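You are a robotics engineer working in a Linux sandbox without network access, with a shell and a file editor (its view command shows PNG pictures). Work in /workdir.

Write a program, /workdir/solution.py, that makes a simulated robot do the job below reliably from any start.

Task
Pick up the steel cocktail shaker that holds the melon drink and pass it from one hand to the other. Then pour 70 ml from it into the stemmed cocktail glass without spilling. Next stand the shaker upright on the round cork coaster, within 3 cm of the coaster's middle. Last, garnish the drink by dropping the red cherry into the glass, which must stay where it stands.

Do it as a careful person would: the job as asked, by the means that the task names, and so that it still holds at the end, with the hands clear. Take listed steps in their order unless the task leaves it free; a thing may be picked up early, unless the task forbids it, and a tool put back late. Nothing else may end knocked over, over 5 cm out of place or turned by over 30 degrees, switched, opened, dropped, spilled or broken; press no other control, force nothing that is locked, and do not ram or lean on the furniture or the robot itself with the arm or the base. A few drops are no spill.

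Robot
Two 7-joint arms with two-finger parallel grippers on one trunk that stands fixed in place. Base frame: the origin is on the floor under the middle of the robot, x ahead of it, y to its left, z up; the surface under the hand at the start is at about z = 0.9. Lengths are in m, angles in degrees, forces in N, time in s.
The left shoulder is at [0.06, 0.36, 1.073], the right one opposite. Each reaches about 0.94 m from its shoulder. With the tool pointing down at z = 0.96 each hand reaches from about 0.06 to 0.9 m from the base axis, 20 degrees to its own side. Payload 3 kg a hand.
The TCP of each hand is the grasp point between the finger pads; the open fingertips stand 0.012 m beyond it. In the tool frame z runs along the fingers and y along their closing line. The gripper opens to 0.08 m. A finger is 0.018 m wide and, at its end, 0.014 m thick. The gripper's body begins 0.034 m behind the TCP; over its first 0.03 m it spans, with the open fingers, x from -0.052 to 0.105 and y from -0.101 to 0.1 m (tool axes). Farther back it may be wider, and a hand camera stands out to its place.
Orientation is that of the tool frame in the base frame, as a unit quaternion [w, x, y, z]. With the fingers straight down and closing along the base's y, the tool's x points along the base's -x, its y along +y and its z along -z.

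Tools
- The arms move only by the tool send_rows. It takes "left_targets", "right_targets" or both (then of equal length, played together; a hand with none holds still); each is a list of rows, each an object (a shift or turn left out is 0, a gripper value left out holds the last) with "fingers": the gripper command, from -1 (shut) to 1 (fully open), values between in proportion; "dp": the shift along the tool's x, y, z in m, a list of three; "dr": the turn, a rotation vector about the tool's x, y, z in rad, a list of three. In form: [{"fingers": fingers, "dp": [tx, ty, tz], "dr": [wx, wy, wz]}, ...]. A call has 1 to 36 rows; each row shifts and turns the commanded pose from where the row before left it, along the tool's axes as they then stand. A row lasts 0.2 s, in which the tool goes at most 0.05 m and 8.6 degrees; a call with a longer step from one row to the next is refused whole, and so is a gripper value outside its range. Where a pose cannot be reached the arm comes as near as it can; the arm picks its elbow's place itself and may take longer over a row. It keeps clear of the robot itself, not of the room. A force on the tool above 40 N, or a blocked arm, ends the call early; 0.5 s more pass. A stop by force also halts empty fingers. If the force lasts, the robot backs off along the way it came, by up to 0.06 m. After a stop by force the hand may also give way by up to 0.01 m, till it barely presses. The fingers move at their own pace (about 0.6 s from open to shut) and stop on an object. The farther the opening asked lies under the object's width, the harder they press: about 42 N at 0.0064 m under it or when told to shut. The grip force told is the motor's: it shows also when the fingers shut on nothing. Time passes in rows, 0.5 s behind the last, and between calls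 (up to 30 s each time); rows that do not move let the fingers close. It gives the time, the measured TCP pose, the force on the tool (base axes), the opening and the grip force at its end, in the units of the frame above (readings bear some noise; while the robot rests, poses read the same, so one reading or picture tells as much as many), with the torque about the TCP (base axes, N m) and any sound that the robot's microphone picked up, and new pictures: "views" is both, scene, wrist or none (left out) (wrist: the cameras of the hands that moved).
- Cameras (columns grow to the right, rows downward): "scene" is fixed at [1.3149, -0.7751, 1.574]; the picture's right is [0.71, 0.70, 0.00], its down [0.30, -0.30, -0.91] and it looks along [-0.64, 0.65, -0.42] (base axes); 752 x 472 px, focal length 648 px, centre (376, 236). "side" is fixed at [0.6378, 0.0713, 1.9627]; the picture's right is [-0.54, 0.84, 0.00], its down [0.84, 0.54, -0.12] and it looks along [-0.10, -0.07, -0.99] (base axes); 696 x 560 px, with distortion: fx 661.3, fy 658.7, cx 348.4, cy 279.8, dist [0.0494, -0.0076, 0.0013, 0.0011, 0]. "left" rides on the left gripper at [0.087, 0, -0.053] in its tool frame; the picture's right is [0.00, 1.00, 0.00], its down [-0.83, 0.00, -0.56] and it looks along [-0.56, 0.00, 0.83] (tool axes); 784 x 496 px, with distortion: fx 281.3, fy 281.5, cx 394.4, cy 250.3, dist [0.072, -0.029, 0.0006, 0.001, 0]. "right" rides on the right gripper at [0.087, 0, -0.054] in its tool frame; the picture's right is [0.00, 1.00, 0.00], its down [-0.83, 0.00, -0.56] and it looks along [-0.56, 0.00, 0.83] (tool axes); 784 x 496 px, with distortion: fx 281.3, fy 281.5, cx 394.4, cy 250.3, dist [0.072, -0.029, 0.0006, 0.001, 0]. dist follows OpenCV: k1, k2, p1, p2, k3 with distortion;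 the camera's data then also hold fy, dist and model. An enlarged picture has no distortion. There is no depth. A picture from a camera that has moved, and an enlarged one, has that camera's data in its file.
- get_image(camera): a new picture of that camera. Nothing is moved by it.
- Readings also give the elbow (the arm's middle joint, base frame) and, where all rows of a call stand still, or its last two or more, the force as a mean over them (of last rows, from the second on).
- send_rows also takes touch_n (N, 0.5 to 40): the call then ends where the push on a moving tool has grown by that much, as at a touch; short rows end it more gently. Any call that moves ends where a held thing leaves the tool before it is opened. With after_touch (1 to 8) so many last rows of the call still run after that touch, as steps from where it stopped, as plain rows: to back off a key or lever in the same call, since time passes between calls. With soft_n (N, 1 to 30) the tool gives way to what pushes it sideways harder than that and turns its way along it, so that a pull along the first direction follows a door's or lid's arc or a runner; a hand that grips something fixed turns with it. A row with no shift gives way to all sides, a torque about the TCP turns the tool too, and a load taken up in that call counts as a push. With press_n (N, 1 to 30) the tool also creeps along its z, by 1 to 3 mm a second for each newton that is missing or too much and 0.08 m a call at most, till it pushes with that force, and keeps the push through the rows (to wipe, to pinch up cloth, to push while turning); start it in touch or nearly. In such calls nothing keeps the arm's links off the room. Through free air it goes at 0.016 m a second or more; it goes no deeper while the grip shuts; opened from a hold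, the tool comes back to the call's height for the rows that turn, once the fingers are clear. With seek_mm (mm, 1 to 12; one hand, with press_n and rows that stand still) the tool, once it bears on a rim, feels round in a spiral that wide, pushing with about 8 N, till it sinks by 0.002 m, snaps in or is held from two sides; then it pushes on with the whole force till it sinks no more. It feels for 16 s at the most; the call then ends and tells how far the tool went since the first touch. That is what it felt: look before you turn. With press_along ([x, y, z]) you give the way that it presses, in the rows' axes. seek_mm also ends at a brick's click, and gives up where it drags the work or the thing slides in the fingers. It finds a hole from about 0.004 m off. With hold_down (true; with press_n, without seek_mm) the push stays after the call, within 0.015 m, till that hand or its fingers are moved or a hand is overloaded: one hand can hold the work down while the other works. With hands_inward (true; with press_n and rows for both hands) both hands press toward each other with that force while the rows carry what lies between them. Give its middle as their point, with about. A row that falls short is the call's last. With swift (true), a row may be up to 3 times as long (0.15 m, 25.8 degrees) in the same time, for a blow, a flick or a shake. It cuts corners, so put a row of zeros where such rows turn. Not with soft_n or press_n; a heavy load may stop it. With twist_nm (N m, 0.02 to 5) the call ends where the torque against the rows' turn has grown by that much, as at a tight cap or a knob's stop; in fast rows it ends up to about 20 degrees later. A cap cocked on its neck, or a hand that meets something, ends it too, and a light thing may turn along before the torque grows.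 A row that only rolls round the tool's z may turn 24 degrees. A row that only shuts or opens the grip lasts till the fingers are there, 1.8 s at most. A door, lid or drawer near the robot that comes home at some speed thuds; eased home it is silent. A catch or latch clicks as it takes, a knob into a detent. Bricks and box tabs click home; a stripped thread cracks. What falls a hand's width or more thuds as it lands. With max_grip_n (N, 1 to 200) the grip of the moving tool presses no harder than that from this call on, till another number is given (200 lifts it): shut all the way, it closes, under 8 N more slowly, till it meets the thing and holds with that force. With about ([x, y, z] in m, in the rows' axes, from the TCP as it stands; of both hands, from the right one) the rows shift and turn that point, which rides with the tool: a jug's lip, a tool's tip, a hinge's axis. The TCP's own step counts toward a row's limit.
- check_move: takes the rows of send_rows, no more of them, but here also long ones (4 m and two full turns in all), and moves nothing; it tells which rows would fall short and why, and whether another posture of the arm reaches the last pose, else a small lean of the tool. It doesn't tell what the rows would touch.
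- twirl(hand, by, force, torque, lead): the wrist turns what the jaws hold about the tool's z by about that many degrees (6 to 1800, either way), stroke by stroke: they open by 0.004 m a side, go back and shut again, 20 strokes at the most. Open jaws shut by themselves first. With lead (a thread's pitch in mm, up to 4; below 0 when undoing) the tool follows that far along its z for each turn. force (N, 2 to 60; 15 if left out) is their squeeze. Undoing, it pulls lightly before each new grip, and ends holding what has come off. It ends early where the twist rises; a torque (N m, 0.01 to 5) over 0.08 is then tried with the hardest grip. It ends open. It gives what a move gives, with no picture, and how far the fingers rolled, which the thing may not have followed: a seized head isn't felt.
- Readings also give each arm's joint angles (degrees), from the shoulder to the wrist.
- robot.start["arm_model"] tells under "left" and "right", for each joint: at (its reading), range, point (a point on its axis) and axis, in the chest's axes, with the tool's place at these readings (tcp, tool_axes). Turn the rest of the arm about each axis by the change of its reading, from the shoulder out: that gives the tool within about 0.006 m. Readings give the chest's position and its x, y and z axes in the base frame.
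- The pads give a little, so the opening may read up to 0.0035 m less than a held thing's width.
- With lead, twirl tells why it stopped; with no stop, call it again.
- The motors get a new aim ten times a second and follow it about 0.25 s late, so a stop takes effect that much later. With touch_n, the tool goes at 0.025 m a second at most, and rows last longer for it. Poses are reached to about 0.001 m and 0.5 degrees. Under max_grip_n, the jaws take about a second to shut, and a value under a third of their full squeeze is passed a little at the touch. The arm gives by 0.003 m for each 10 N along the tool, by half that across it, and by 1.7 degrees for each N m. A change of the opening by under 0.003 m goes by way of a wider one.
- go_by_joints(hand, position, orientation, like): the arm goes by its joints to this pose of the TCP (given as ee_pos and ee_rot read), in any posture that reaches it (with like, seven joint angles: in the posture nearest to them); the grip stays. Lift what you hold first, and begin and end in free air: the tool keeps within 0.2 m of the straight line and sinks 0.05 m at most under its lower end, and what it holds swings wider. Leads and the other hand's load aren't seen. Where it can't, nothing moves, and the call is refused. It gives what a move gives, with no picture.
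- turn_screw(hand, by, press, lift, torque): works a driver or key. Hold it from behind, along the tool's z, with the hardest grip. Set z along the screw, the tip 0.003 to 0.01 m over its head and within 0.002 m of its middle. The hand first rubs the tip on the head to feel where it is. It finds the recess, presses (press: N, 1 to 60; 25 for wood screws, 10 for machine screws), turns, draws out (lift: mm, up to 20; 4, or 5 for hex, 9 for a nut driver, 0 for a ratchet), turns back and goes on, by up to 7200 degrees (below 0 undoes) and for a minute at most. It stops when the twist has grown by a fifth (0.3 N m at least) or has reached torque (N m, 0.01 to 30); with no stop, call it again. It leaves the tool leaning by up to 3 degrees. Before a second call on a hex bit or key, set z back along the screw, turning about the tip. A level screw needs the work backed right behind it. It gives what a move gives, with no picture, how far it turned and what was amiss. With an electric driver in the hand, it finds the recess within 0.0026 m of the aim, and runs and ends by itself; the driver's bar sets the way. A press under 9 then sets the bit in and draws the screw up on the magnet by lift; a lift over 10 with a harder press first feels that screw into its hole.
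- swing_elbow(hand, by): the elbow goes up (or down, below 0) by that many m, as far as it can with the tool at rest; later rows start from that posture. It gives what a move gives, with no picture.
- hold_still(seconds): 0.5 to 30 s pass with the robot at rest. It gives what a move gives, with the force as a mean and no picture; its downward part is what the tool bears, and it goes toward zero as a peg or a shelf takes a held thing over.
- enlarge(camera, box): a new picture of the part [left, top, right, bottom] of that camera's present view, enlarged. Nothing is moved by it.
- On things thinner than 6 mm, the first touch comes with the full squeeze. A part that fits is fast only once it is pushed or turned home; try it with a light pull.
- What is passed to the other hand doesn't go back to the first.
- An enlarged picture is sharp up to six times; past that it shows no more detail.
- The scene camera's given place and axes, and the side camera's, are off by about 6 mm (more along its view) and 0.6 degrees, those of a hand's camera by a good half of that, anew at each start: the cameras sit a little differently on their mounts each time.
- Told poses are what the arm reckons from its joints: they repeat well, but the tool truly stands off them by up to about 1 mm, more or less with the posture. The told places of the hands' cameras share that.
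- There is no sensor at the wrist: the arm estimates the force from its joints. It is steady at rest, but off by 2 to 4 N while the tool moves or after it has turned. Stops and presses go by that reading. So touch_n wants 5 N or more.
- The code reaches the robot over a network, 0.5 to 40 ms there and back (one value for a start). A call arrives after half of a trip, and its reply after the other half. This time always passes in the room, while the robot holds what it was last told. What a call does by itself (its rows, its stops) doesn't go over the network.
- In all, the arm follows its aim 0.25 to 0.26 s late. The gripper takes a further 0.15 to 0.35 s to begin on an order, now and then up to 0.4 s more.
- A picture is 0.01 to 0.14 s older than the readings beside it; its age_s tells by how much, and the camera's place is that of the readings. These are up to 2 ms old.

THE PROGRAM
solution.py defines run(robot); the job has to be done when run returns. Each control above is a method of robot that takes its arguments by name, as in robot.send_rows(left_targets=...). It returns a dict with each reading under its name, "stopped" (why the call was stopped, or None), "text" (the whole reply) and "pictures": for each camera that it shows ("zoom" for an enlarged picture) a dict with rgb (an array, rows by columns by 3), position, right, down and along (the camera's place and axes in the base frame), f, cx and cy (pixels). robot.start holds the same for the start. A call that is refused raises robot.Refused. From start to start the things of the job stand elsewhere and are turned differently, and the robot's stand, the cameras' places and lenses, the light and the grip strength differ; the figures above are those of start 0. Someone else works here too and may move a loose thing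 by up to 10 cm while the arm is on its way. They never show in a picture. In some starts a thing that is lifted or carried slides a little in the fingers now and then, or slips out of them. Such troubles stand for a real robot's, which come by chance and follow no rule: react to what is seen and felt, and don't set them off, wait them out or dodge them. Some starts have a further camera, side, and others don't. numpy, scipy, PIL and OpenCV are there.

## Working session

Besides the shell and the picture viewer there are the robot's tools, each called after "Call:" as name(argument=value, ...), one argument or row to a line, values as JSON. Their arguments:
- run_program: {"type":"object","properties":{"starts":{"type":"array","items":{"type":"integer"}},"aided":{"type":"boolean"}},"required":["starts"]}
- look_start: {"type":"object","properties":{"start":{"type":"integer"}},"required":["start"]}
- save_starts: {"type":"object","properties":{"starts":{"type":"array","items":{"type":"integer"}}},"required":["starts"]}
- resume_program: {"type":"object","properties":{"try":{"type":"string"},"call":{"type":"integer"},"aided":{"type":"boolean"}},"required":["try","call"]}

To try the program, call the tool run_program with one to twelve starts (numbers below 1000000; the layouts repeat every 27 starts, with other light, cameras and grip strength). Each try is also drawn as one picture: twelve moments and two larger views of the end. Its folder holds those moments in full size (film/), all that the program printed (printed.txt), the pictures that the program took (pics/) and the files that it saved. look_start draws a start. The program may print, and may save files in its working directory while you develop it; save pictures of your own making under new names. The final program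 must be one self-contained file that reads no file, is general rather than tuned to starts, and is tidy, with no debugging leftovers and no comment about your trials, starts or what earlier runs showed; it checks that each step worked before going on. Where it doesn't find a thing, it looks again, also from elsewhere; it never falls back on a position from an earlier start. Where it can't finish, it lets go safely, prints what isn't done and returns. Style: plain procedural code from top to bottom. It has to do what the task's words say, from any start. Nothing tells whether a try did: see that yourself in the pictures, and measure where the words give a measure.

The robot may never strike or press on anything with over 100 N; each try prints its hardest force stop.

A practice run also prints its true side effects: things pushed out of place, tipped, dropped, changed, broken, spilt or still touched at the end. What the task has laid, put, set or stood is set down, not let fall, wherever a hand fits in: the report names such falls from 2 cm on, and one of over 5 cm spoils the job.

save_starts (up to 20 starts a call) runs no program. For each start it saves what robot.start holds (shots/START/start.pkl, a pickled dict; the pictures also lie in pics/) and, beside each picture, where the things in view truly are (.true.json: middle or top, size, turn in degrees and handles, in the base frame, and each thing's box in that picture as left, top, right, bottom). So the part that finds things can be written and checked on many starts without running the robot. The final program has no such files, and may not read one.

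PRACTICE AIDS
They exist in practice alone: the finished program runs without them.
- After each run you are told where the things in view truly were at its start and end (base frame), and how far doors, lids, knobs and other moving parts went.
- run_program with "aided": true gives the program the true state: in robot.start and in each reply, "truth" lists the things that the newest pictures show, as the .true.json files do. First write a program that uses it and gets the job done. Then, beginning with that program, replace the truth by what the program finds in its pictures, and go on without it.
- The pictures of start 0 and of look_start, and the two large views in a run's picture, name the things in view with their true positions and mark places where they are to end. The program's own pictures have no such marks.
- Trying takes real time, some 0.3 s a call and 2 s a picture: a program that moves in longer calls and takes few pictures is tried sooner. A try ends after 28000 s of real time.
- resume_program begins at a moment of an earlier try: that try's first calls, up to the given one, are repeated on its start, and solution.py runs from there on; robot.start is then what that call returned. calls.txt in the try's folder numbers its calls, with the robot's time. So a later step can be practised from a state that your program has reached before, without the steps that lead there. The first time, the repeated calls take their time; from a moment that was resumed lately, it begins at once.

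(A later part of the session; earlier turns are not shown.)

View /workdir/tmp/scene0.png

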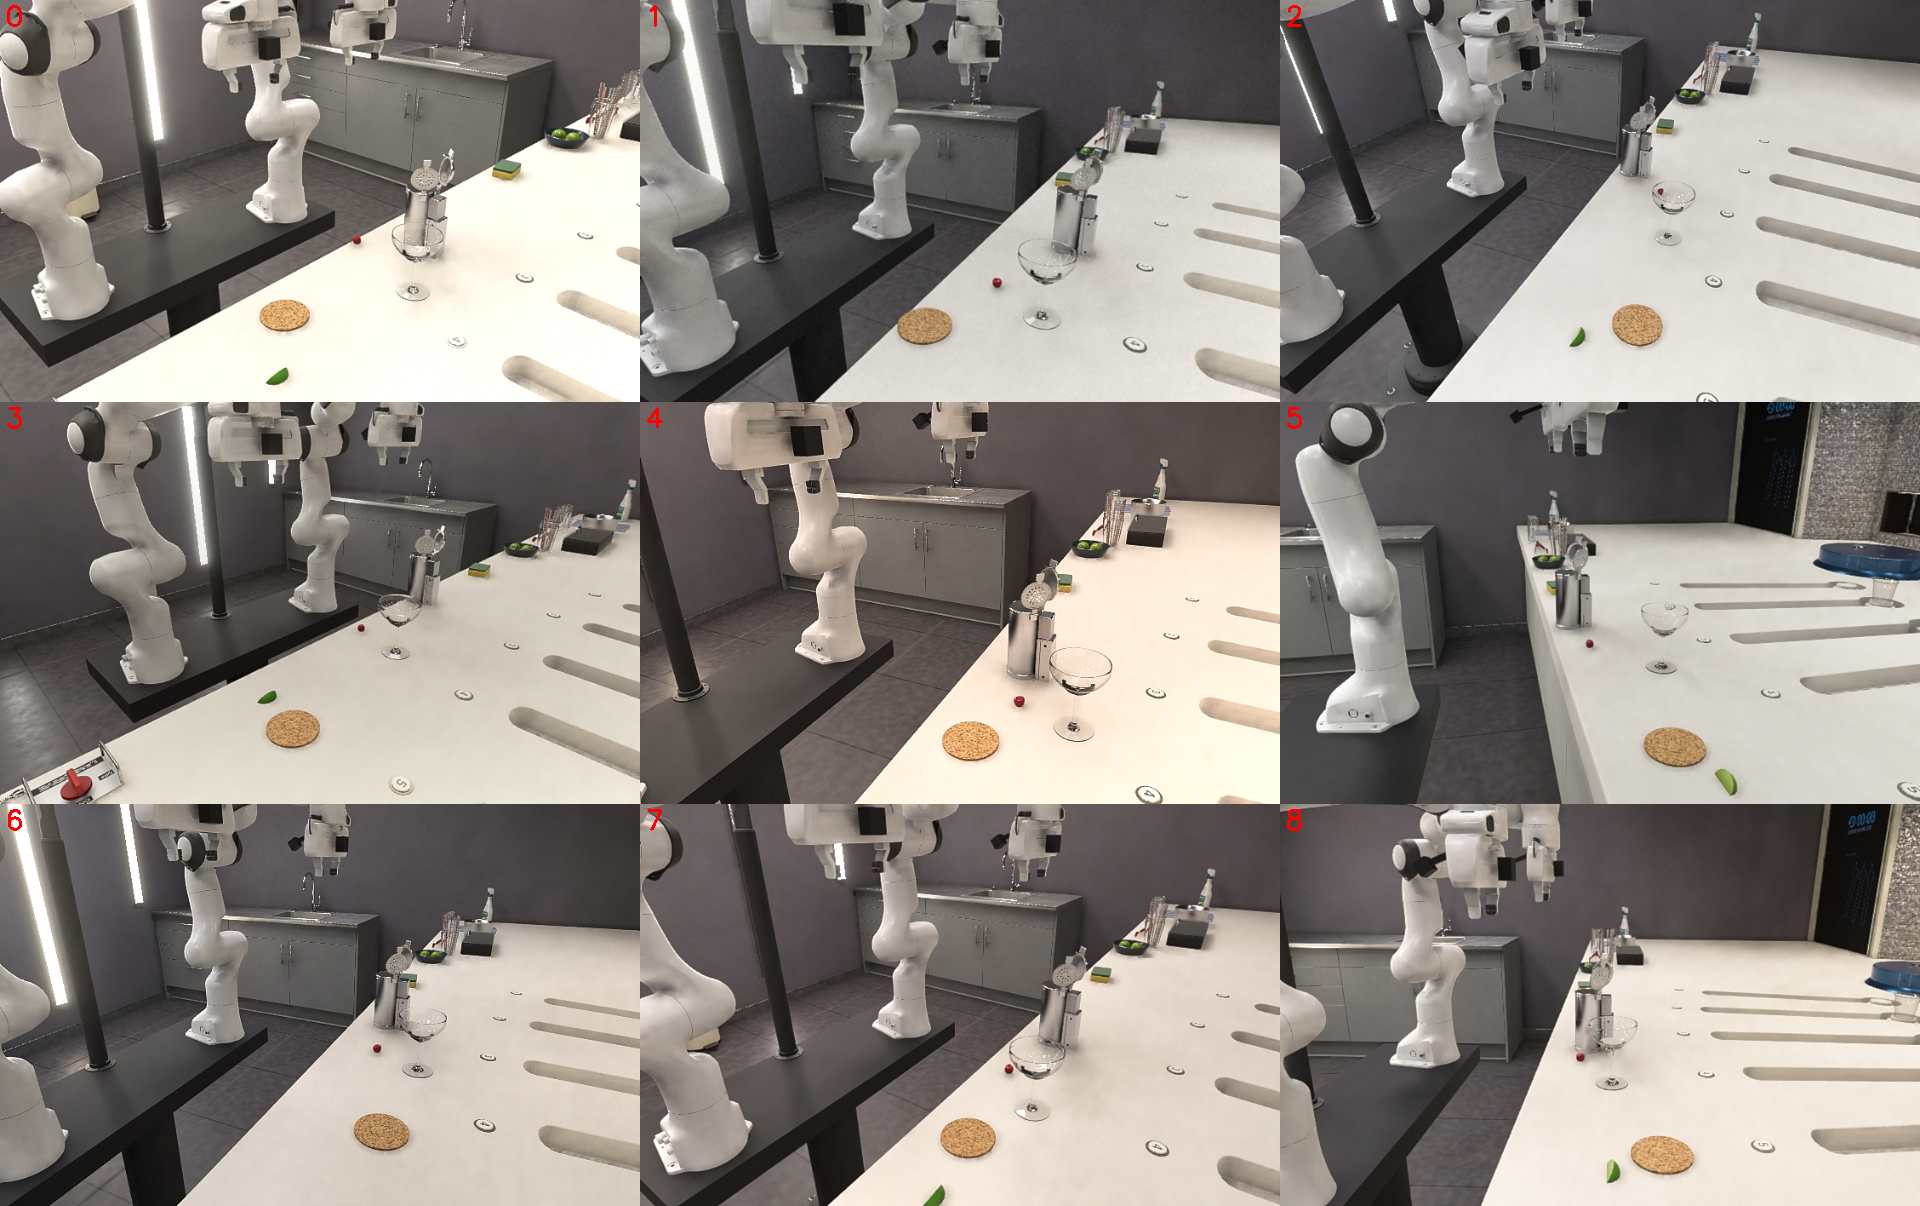

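View /workdir/tmp/scene1.png

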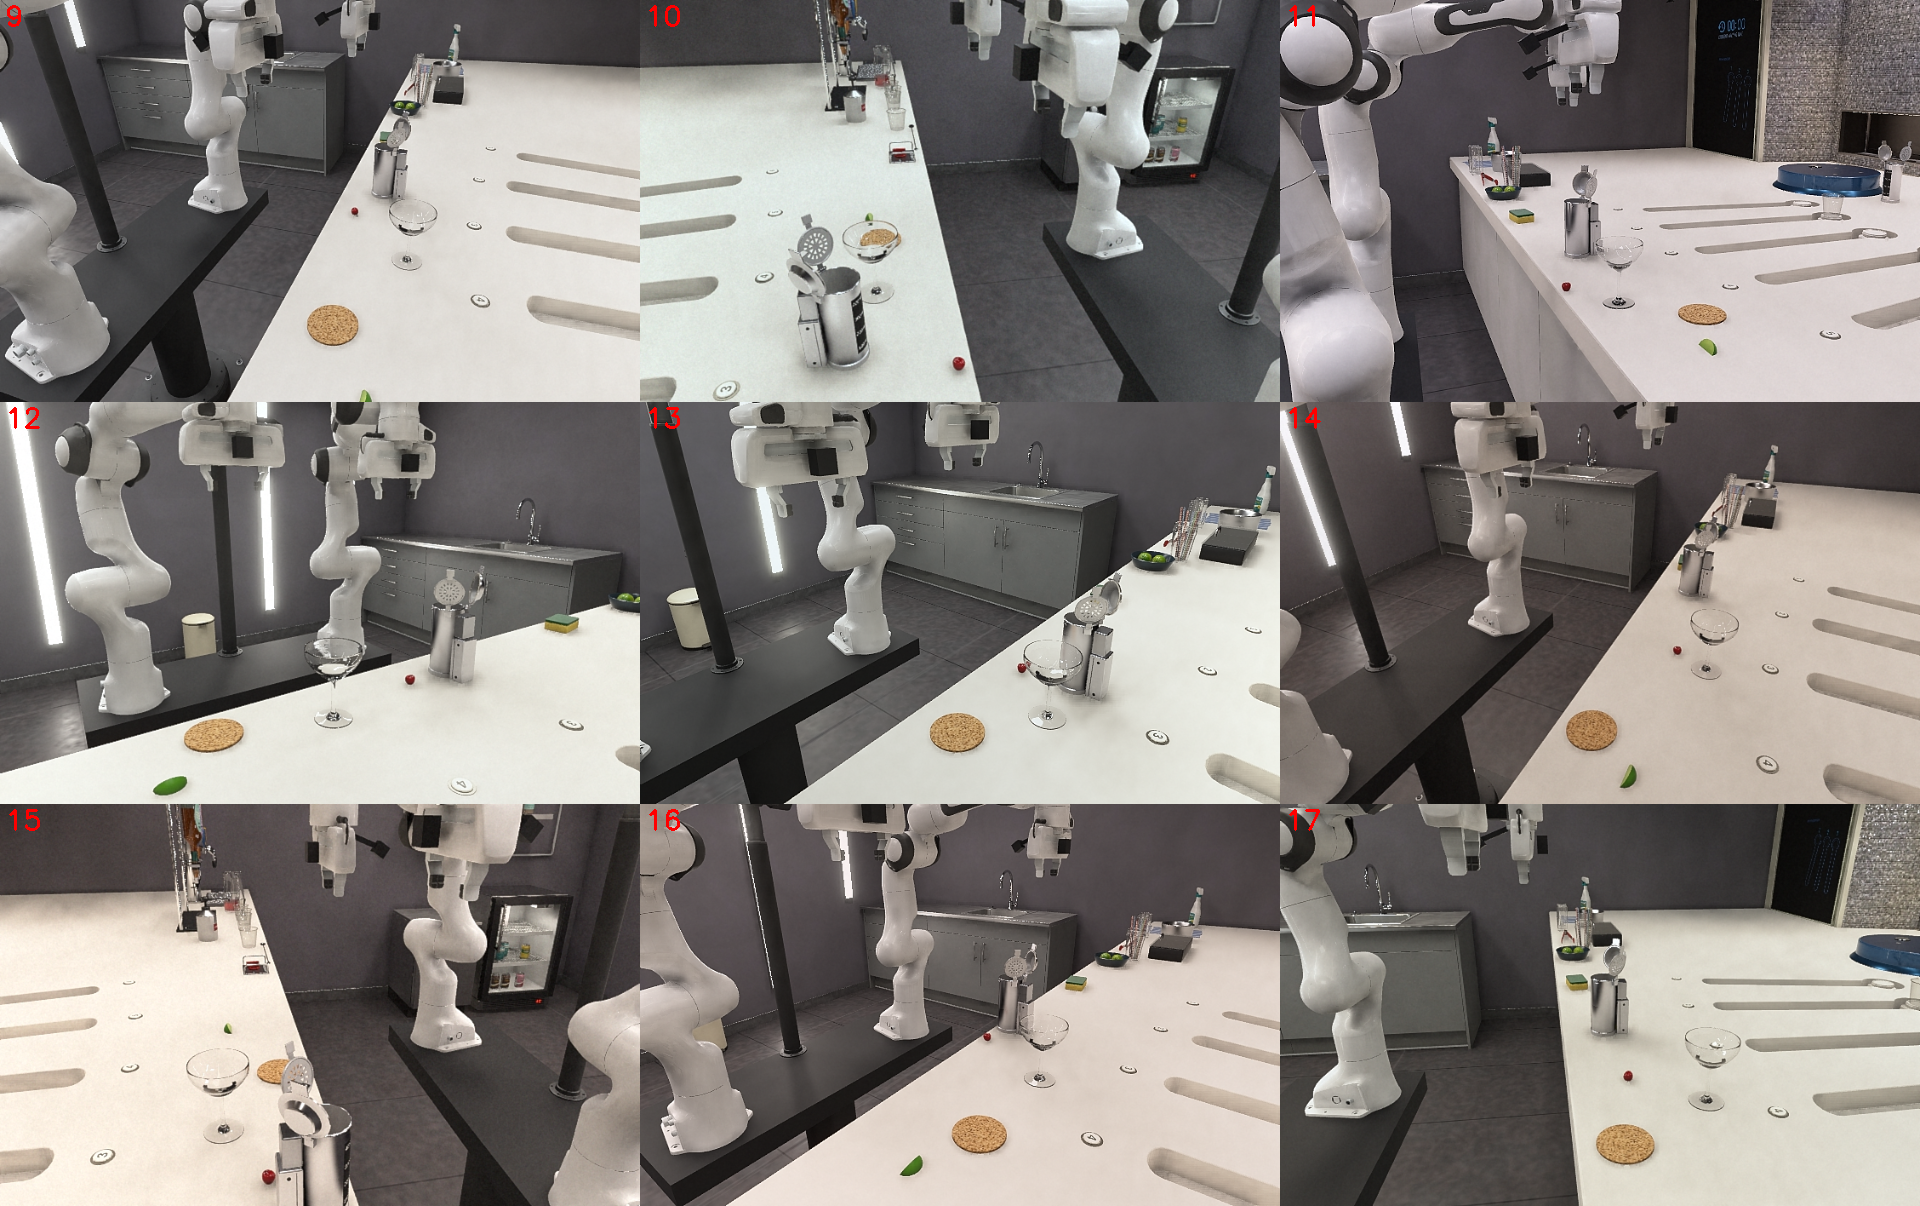

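View /workdir/tmp/scene2.png

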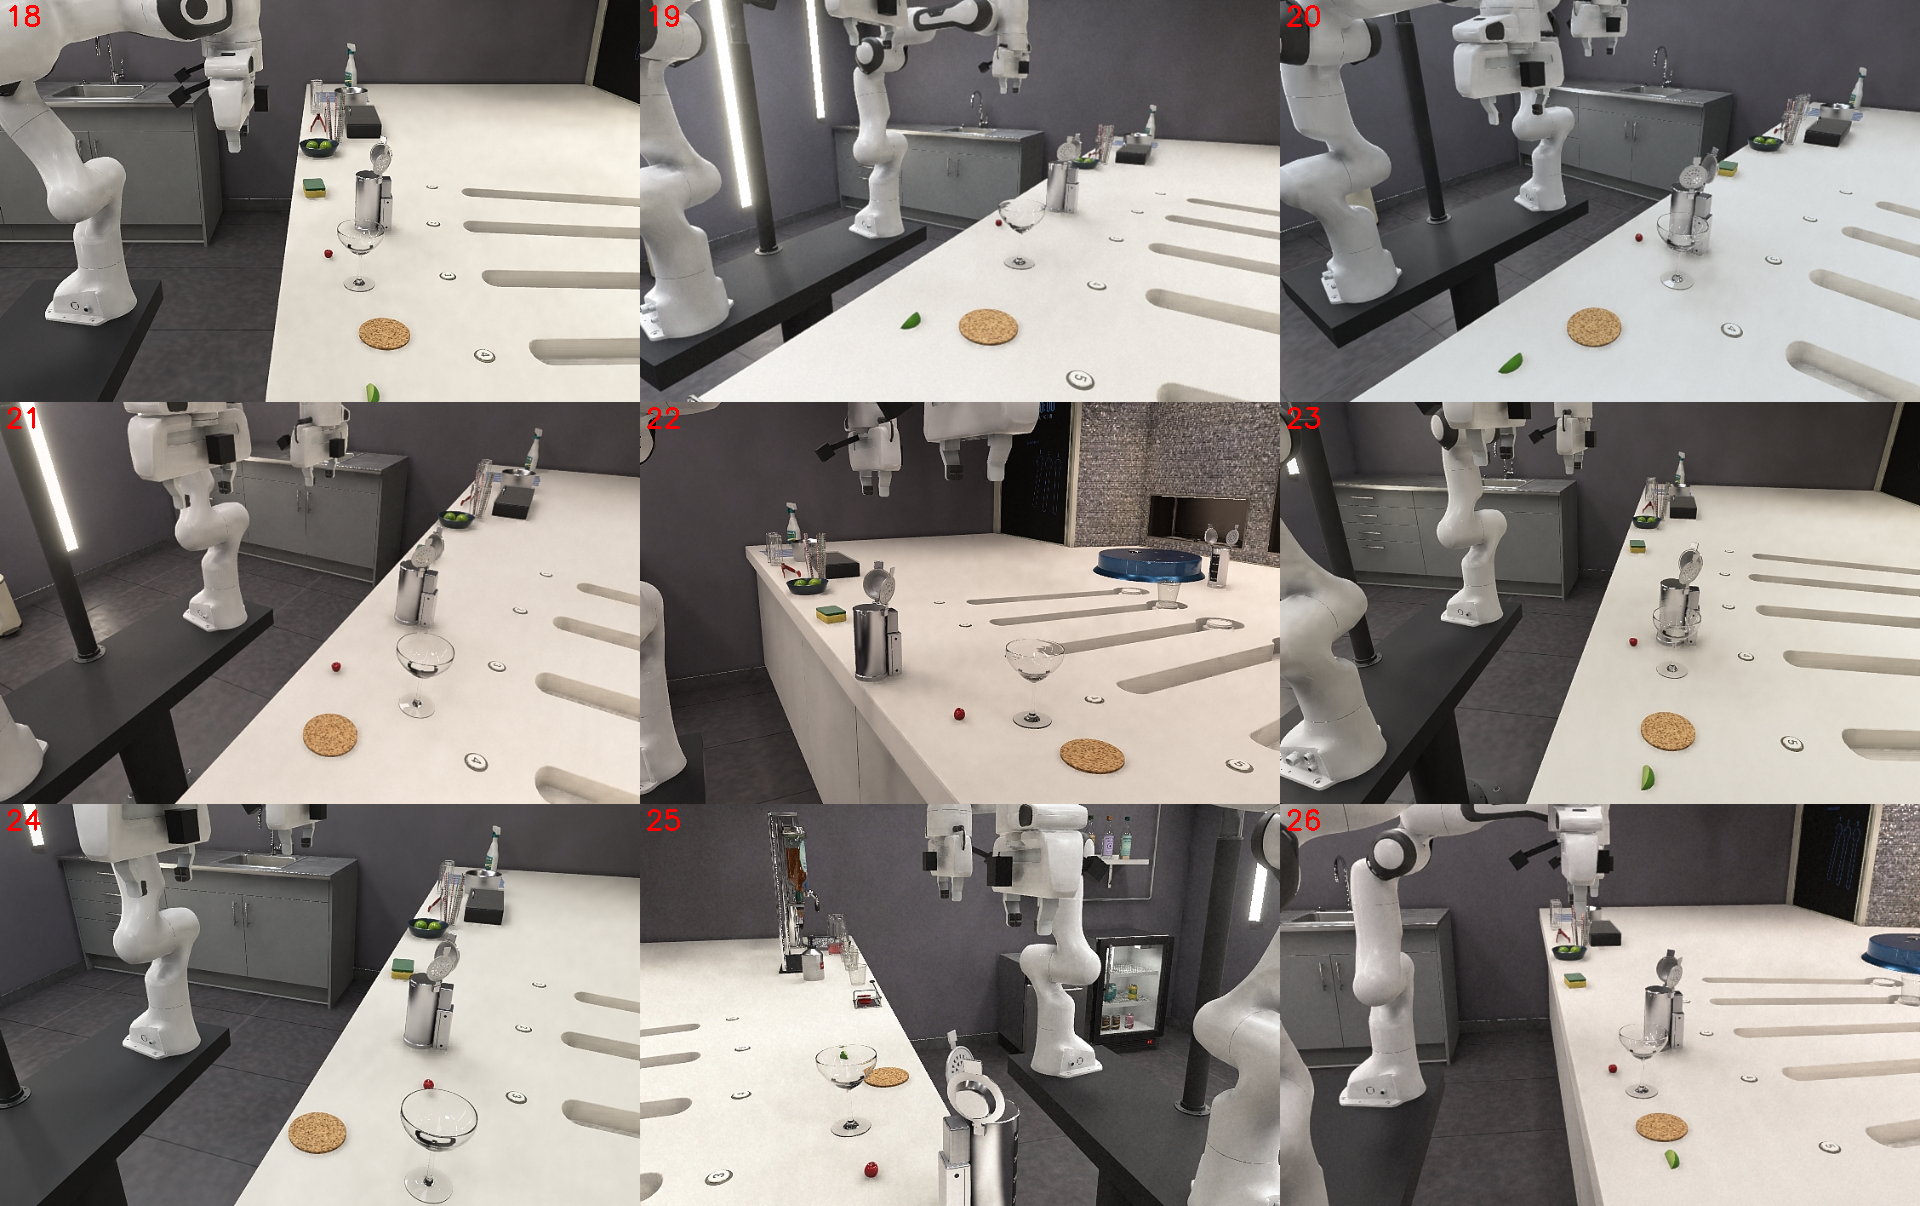

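```bash
cd /workdir; cat > lib.py <<'E'
import numpy as np, cv2, time
from scipy.spatial.transform import Rotation as Rot
def quat2R(q): return Rot.from_quat([q[1],q[2],q[3],q[0]]).as_matrix()
def R2quat(R):
    q=Rot.from_matrix(R).as_quat(); return [float(q[3]),float(q[0]),float(q[1]),float(q[2])]
def pose(r,h): return np.array(r[h+'_ee_pos'],float), quat2R(r[h+'_ee_rot'])
def toolR(az,pitch,roll=0):
    """z points at azimuth az, pitch below horizontal; roll 0: tool x (camera) is up/forward"""
    a,p=np.radians(az),np.radians(pitch)
    z=np.array([np.cos(a)*np.cos(p),np.sin(a)*np.cos(p),-np.sin(p)])
    x=np.array([np.cos(a)*np.sin(p),np.sin(a)*np.sin(p),np.cos(p)])
    R=np.c_[x,np.cross(z,x),z]
    return R@Rot.from_rotvec([0,0,np.radians(roll)]).as_matrix()
def rows_to(p0,R0,p1,R1,v=0.04,w=8,fingers=None):
    rv=Rot.from_matrix(R0.T@R1).as_rotvec()
    n=max(1,int(np.ceil(max(np.linalg.norm(p1-p0)/v,np.degrees(np.linalg.norm(rv))/w))))
    rows=[];R=R0
    for i in range(n):
        row={'dp':[float(x) for x in R.T@(p1-p0)/n],'dr':[float(x) for x in rv/n]}
        if fingers is not None: row['fingers']=fingers
        rows.append(row); R=R@Rot.from_rotvec(rv/n).as_matrix()
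    return rows
def proj(pic,P):
    P=np.atleast_2d(P)-pic['position']
    x=P@pic['right'];y=P@pic['down'];z=P@pic['along']
    x=x/z;y=y/z
    if 'dist' in pic:
        k1,k2,p1,p2,k3=pic['dist'];r2=x*x+y*y;g=1+k1*r2+k2*r2*r2+k3*r2**3
        x,y=x*g+2*p1*x*y+p2*(r2+2*x*x),y*g+p1*(r2+2*y*y)+2*p2*x*y
    return np.c_[pic['f']*x+pic['cx'],pic.get('fy',pic['f'])*y+pic['cy']]
E
cat > body.py <<'E'
def run(robot):
    r=robot.start
    T={t['name']:t for t in r['truth']} if isinstance(r['truth'],list) else r['truth']
    print(T)
    S=np.array(T['right cocktail shaker']['centre']);G=np.array(T['cocktail glass']['centre'])
    def zoom(cam,pic,P,half):
        u=proj(pic,P)[0]; d=np.linalg.norm(P-pic['position']); h=pic['f']*half/d
        H,W=pic['rgb'].shape[:2]
        b=[max(0,int(u[0]-h)),max(0,int(u[1]-h)),min(W,int(u[0]+h)),min(H,int(u[1]+h))]
        z=robot.enlarge(camera=cam,box=b); print(cam,b,z['pictures']['zoom']['rgb'].shape,z['text'][:300])
    for cam in ['scene','side','left','right']:
        zoom(cam,r['pictures'][cam],S+[0,0,0.04],0.15)
    zoom('side',r['pictures']['side'],G,0.1)
    def go(h,p,R):
        nonlocal r
        r=robot.go_by_joints(hand=h,position=[float(x) for x in p],orientation=R2quat(R))
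        print(r['text'])
    for az,pitch,back,up in [(0,45,0.2,0.05),(-45,20,0.2,0.05),(-90,20,0.2,0.05),(0,10,0.2,0.0),(0,80,0.16,0.15)]:
        R=toolR(az,pitch)
        try:
            go('left',S-R[:,2]*back+[0,0,up],R)
        except robot.Refused as e:
            print('refused',e); continue
        pic=robot.get_image(camera='left')['pictures']['left']
        zoom('left',pic,S+[0,0,0.04],0.15)
E
cat lib.py body.py > solution.py
```

```text
(no output)
```

Call:
run_program(
  starts=[12],
  aided=true,
)

```text
start 12: the program ran to its end; ended at 21 s after 20 calls; force stops 0; side effects: none; picture: runs/003_start12/film.png
truly, at the start (base frame, m): right cocktail shaker middle [0.651, 0.231, 0.979], turned -90.0 degrees; cocktail glass middle [0.672, -0.102, 0.97], turned -82.0 degrees; coaster middle [0.609, -0.306, 0.903], turned 111.0 degrees; cocktail cherry middle [0.638, 0.121, 0.91], turned 90.0 degrees; right cocktail shaker strainer middle [0.666, 0.194, 1.105], turned to 102.0 degrees (shut 0.0, open 104.0); right cocktail shaker lid middle [0.672, 0.275, 1.099], turned to 102.1 degrees (shut 0.0, open 104.0)
truly, at the end (base frame, m): right cocktail shaker middle [0.651, 0.231, 0.979], turned -90.0 degrees; cocktail glass middle [0.672, -0.102, 0.97], turned -82.0 degrees; coaster middle [0.609, -0.306, 0.903], turned 111.0 degrees; cocktail cherry middle [0.638, 0.121, 0.91], turned 90.0 degrees; right cocktail shaker strainer middle [0.666, 0.194, 1.105], turned to 102.0 degrees (shut 0.0, open 104.0); right cocktail shaker lid middle [0.672, 0.275, 1.099], turned to 102.1 degrees (shut 0.0, open 104.0)
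truly, parts that move: right cocktail shaker strainer turns from 0 (shut) to 104 (open) degrees: 102 at the start, 102 to 102 on the way, 102 at the end; right cocktail shaker lid turns from 0 (shut) to 104 (open) degrees: 102.1 at the start, 102.1 to 102.1 on the way, 102.1 at the end; second lane button slides from 0 (shut) to 3 (open) mm: -0 at the start, -0 to -0 on the way, -0 at the end; third lane button slides from 0 (shut) to 3 (open) mm: -0 at the start, -0 to -0 on the way, -0 at the end
8, 334] (501, 784, 3) 1.67 times; it has an f, cx and cy of its own
clock: 11.2
left_ee_pos: [0.651, 0.419, 1.097]
left_ee_rot: [-0.406, -0.579, 0.579, -0.404]
left_contact_force: [-1.0, -3.4, -3.3]
left_wrist_torque: [-0.31, -0.25, 0.2]
left_grip_width: 0.0802
left_grip_force: 0.1
left_joint angles: [-42.7, 23.6, 22.0, 97.8, 53.9, 94.5, 56.5]
left_elbow: [0.2249, 0.4708, 1.3321]
right_ee_pos: [0.4509, -0.1793, 1.3213]
right_ee_rot: [-0.001, 0.0, 1.0, 0.0]
right_contact_force: [-0.1, -0.2, -0.5]
right_wrist_torque: [-0.01, 0.09, -0.01]
right_grip_width: 0.0802
right_grip_force: 0.0
right_joint angles: [13.5, -19.8, 8.6, 102.3, 3.0, 97.4, 22.0]
right_elbow: [0.0279, -0.355, 1.398]
chest position: [0.0, 0.0001, 1.0731]
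chest axes: [[1.0, 0.0, 0.0], [0.0, 1.0, 0.0], [0.0, 0.0, 1.0]]
left [239, 26, 548, 335] (501, 784, 3) 1.66 times; it has an f, cx and cy of its own
clock: 16.6
left_ee_pos: [0.4539, 0.231, 1.0142]
left_ee_rot: [0.0, 0.766, 0.001, 0.643]
left_contact_force: [-3.3, -0.5, 2.6]
left_wrist_torque: [-0.06, 0.85, -0.19]
left_grip_width: 0.0802
left_grip_force: 0.0
left_joint angles: [-15.8, -34.7, 47.4, 167.0, -146.6, 35.7, 2.5]
left_elbow: [-0.0522, 0.2648, 1.365]
right_ee_pos: [0.451, -0.1794, 1.3212]
right_ee_rot: [-0.001, 0.0, 1.0, 0.0]
right_contact_force: [0.4, -1.3, 0.2]
right_wrist_torque: [0.18, 0.11, -0.06]
right_grip_width: 0.0802
right_grip_force: 0.1
right_joint angles: [13.5, -19.8, 8.7, 102.3, 3.0, 97.4, 22.0]
right_elbow: [0.0279, -0.355, 1.398]
chest position: [0.0001, -0.0, 1.0731]
chest axes: [[1.0, 0.0, -0.0001], [0.0, 1.0, 0.0001], [0.0001, -0.0001, 1.0]]
left [226, 0, 562, 295] (501, 784, 3) 1.75 times; it has an f, cx and cy of its own
clock: 21.3
left_ee_pos: [0.6236, 0.2307, 1.2858]
left_ee_rot: [-0.001, 0.996, 0.001, 0.085]
left_contact_force: [-3.1, -0.7, 2.2]
left_wrist_torque: [-0.02, -0.11, 0.08]
left_grip_width: 0.0802
left_grip_force: 0.0
left_joint angles: [8.7, -1.6, 4.9, 91.4, -2.3, 80.8, -166.1]
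left_elbow: [0.131, 0.3419, 1.3909]
right_ee_pos: [0.4509, -0.1794, 1.3212]
right_ee_rot: [-0.001, 0.0, 1.0, 0.0]
right_contact_force: [-0.3, -1.0, -0.4]
right_wrist_torque: [0.17, -0.04, -0.2]
right_grip_width: 0.0802
right_grip_force: 0.1
right_joint angles: [13.5, -19.8, 8.7, 102.3, 3.0, 97.4, 22.0]
right_elbow: [0.0279, -0.355, 1.398]
chest position: [0.0, 0.0001, 1.0731]
chest axes: [[1.0, 0.0, 0.0], [0.0, 1.0, 0.0], [0.0, 0.0, 1.0]]
left [268, 43, 519, 293] (501, 784, 3) 2.05 times; it has an f, cx and cy of its own
```

```bash
cd /workdir; ls runs/003_start12 runs/003_start12/pics; head -c 1500 runs/003_start12/printed.txt; cat > mos.py <<'E'
import sys,cv2,numpy as np
out=sys.argv[1];cols=int(sys.argv[2]);w=int(sys.argv[3]);fs=sys.argv[4:]
ims=[]
for f in fs:
    im=cv2.imread(f);h=int(w*0.64);s=min(w/im.shape[1],h/im.shape[0])
    im=cv2.resize(im,None,fx=s,fy=s,interpolation=cv2.INTER_AREA if s<1 else cv2.INTER_CUBIC)
    c=np.zeros((h,w,3),np.uint8);c[:im.shape[0],:im.shape[1]]=im[:h,:w]
    cv2.putText(c,'/'.join(f.split('/')[-3:]).replace('/pics','')[-34:],(3,14),0,0.45,(0,0,255),1);ims.append(c)
while len(ims)%cols: ims.append(ims[0]*0)
cv2.imwrite(out,np.vstack([np.hstack(ims[i:i+cols]) for i in range(0,len(ims),cols)]))
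E
python3 mos.py tmp/m.png 3 660 $(ls runs/003_start12/pics/*zoom*.png)
```

```text
runs/003_start12:
calls.txt
film
film.png
pics
printed.txt
solution.py

runs/003_start12/pics:
000_left.json
000_left.png
000_right.json
000_right.png
000_scene.json
000_scene.png
000_side.json
000_side.png
001_zoom.json
001_zoom.png
002_zoom.json
002_zoom.png
003_zoom.json
003_zoom.png
004_zoom.json
004_zoom.png
005_zoom.json
005_zoom.png
007_left.json
007_left.png
008_zoom.json
008_zoom.png
011_left.json
011_left.png
012_zoom.json
012_zoom.png
014_left.json
014_left.png
015_zoom.json
015_zoom.png
018_left.json
018_left.png
019_zoom.json
019_zoom.png
021_left.json
021_left.png
022_zoom.json
022_zoom.png
{'right cocktail shaker': {'name': 'right cocktail shaker', 'centre': [0.651, 0.231, 0.979], 'size': [0.068, 0.1, 0.158], 'yaw': -90.0, 'tilt': 0, 'foot_top_z': [0.9, 1.058]}, 'cocktail glass': {'name': 'cocktail glass', 'centre': [0.672, -0.102, 0.97], 'size': [0.103, 0.1, 0.14], 'yaw': -82.0, 'tilt': 0, 'foot_top_z': [0.9, 1.04], 'handles': [[0.672, -0.102, 0.952]]}, 'coaster': {'name': 'coaster', 'centre': [0.609, -0.306, 0.903], 'size': [0.1, 0.1, 0.006], 'yaw': 111.0, 'tilt': 0, 'foot_top_z': [0.9, 0.906]}, 'cocktail cherry': {'name': 'cocktail cherry', 'centre': [0.638, 0.121, 0.91], 'size': [0.022, 0.022, 0.02], 'yaw': 90.0, 'tilt': 6, 'foot_top_z': [0.898, 0.921]}, 'right cocktail shaker strainer': {'name': 'right cocktail shaker strainer', 'centre': [0.666, 0.194, 1.105], 'handles': [[0.674, 0.184, 1.143]], 'moves': 'turns', 'axis': [0.77, 0.64, 0.0], 'pivot': [0.662, 0.199, 1.058], 'now': 102.0, 'shut_open': [0.0, 104.0]}, 'right cocktail shaker lid': {'name': 'right cocktail shaker lid', 'centre': [0.672, 0.275, 1.099], 'handles': [[0.674, 0.278, 1.143]], 'moves': 'turns', 'axis':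 [-0.77, 0.64, 0.0], 'pivot': [0.662, 0.263, 1.058], 'now': 102.1, 'shut_open': [0.0, 104.0]}}
scene [457, 191, 607, 341] (472, 752, 3) 3.15 times; it has an f, cx and cy of its own
side [159, 323, 327, 491] (562, 696, 3) 3.35 times; it has an f, cx and cy of its own
left [326, 148, 531, 353] (501, 784, 3) 2.47 times; it has an f, cx and cy of its own
right [590, 206, 727, 343] (501, 784, 
```

View /workdir/tmp/m.png

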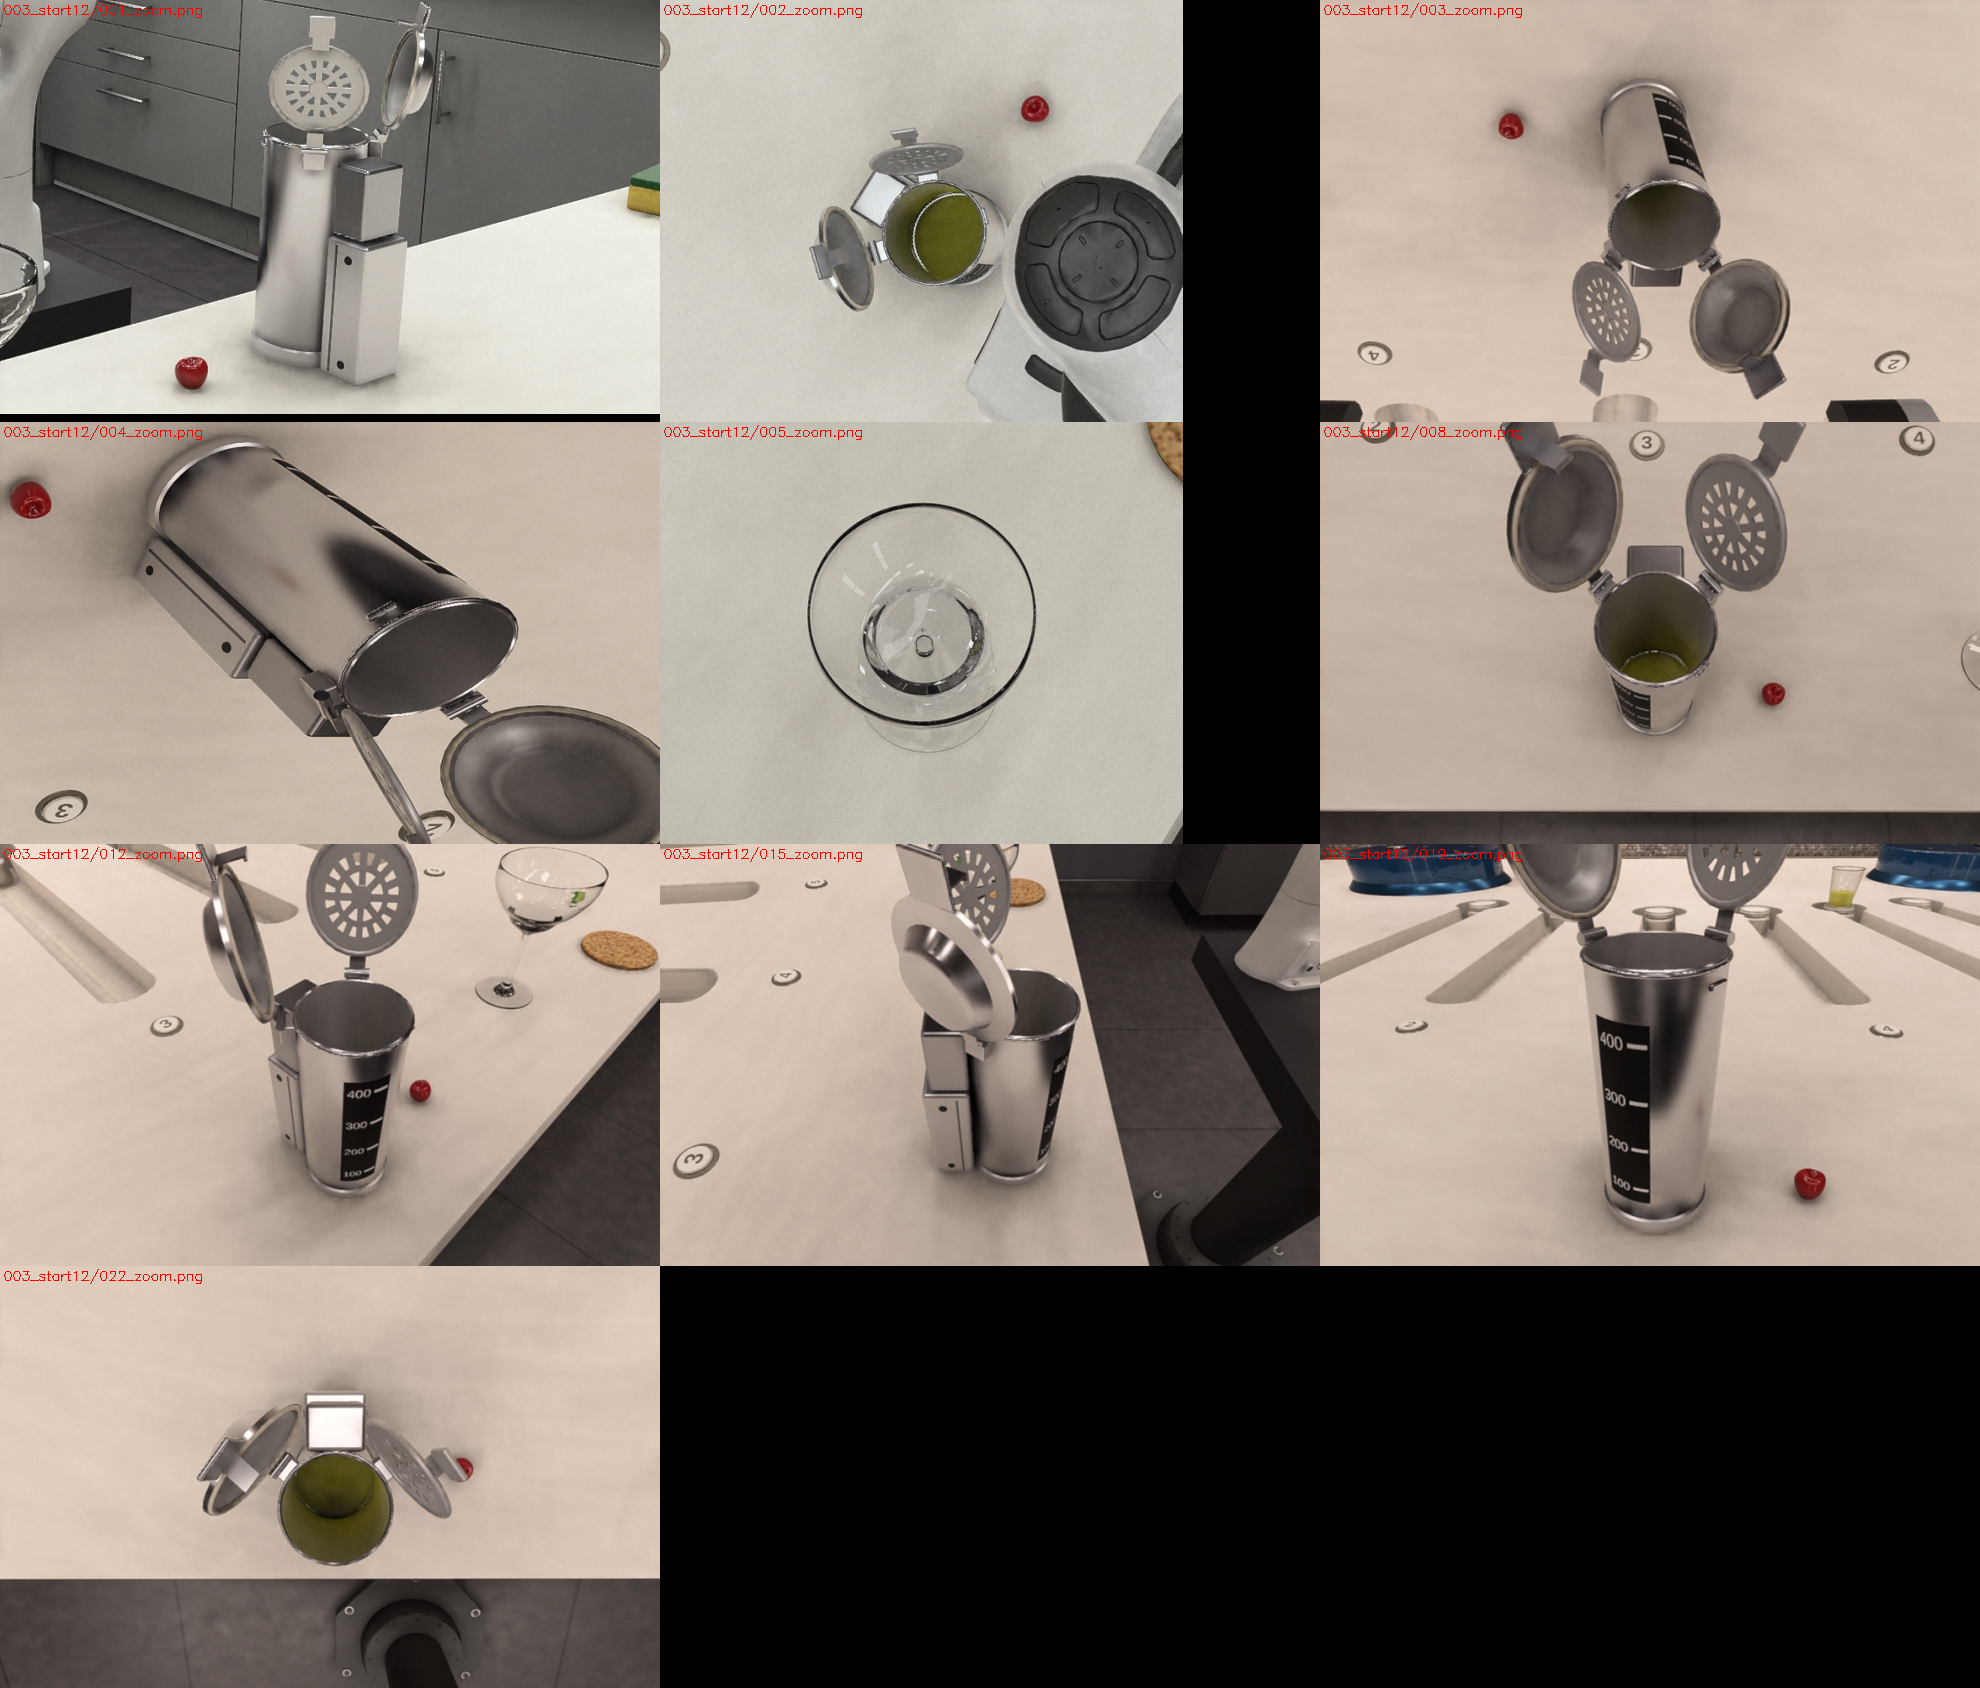

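```bash
cd /workdir; cat runs/003_start12/calls.txt; cat runs/003_start12/pics/015_zoom.json; cat > dev.py <<'E'
import json,cv2,numpy as np,pickle,glob
from lib import *
def load(f):
    d=json.load(open(f.replace('.png','.json')))
    for k in ('position','right','down','along','dist'):
        if k in d: d[k]=np.array(d[k],float)
    d['rgb']=cv2.imread(f)[:,:,::-1].copy()
    return d
def circ(c,r,n=60,u=(1,0,0),v=(0,1,0)):
    a=np.linspace(0,2*np.pi,n)[:,None]
    return np.array(c)+r*(np.cos(a)*np.array(u)+np.sin(a)*np.array(v))
def boxl(x0,x1,w,z0,z1):
    L=[]
    for z in (z0,z1): L.append(np.array([[x0,-w,z],[x1,-w,z],[x1,w,z],[x0,w,z],[x0,-w,z]]))
    for x in (x0,x1):
        for y in (-w,w): L.append(np.array([[x,y,z0],[x,y,z1]]))
    return L
def draw(im,pic,lines,col=(0,255,0),s=1):
    for L in lines:
        u=(proj(pic,L)+0.5)*s-0.5
        cv2.polylines(im,[np.round(u*16).astype(np.int32)],False,col,1,cv2.LINE_AA,4)
def ray(pic,uv):
    uv=np.atleast_2d(np.array(uv,float))
    x=(uv[:,0]-pic['cx'])/pic['f'];y=(uv[:,1]-pic['cy'])/pic.get('fy',pic['f'])
    if 'dist' in pic:
        q=cv2.undistortPoints(np.c_[x,y][:,None],np.eye(3),pic['dist'])[:,0];x,y=q[:,0],q[:,1]
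    return x[:,None]*pic['right']+y[:,None]*pic['down']+pic['along']
def onplane(pic,uv,n,d):
    r=ray(pic,uv);n=np.array(n,float);t=(d-pic['position']@n)/(r@n)
    return pic['position']+t[:,None]*r
E
cat > ov.py <<'E'
from dev import *
S=np.array([0.651-0.016,0.231,0.9])
L=[circ([0,0,0.158],0.034),circ([0,0,0],0.034)]+boxl(0.032,0.066,0.018,0,0.095)+boxl(0.032,0.062,0.016,0.097,0.145)
for sg in (1,-1):
    e=np.array([np.cos(np.radians(50)),sg*np.sin(np.radians(50)),0]);t=np.array([-e[1],e[0],0]);up=np.array([0,0,1])*np.cos(np.radians(12))+e*np.sin(np.radians(12))
    L.append(circ(e*0.042+[0,0,0.158]+up*0.042,0.034,u=t,v=up))
ims=[]
for n in ['001','012','015','022','019','008']:
    p=load(f'runs/003_start12/pics/{n}_zoom.png');im=p['rgb'][:,:,::-1].copy()
    im=cv2.resize(im,None,fx=2,fy=2,interpolation=cv2.INTER_CUBIC)
    draw(im,p,[l+S for l in L],s=2);W=im.shape[1]
    ims.append(im[:940,W//2-320:W//2+320])
cv2.imwrite('tmp/m.png',np.vstack([np.hstack(ims[:3]),np.hstack(ims[3:])]))
E
python3 ov.py
```

```text
1 0.1 s enlarge
2 0.1 s enlarge
3 0.1 s enlarge
4 0.2 s enlarge
5 0.2 s enlarge
6 4.1 s go_by_joints
7 4.1 s get_image
8 4.1 s enlarge
9 8.8 s go_by_joints
10 8.8 s get_image
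11 8.8 s enlarge
12 11.2 s go_by_joints
13 11.2 s get_image
14 11.2 s enlarge
15 16.6 s go_by_joints
16 16.6 s get_image
17 16.7 s enlarge
18 21.3 s go_by_joints
19 21.3 s get_image
20 21.4 s enlarge
{"position": [0.6514, 0.4388, 1.1964], "right": [-1.0, 0.0008, 0.0018], "down": [-0.0004, 0.8124, -0.5831], "along": [-0.002, -0.5831, -0.8124], "f": 467.9, "cx": 393.7, "cy": 361.4, "age_s": 0.108}
```

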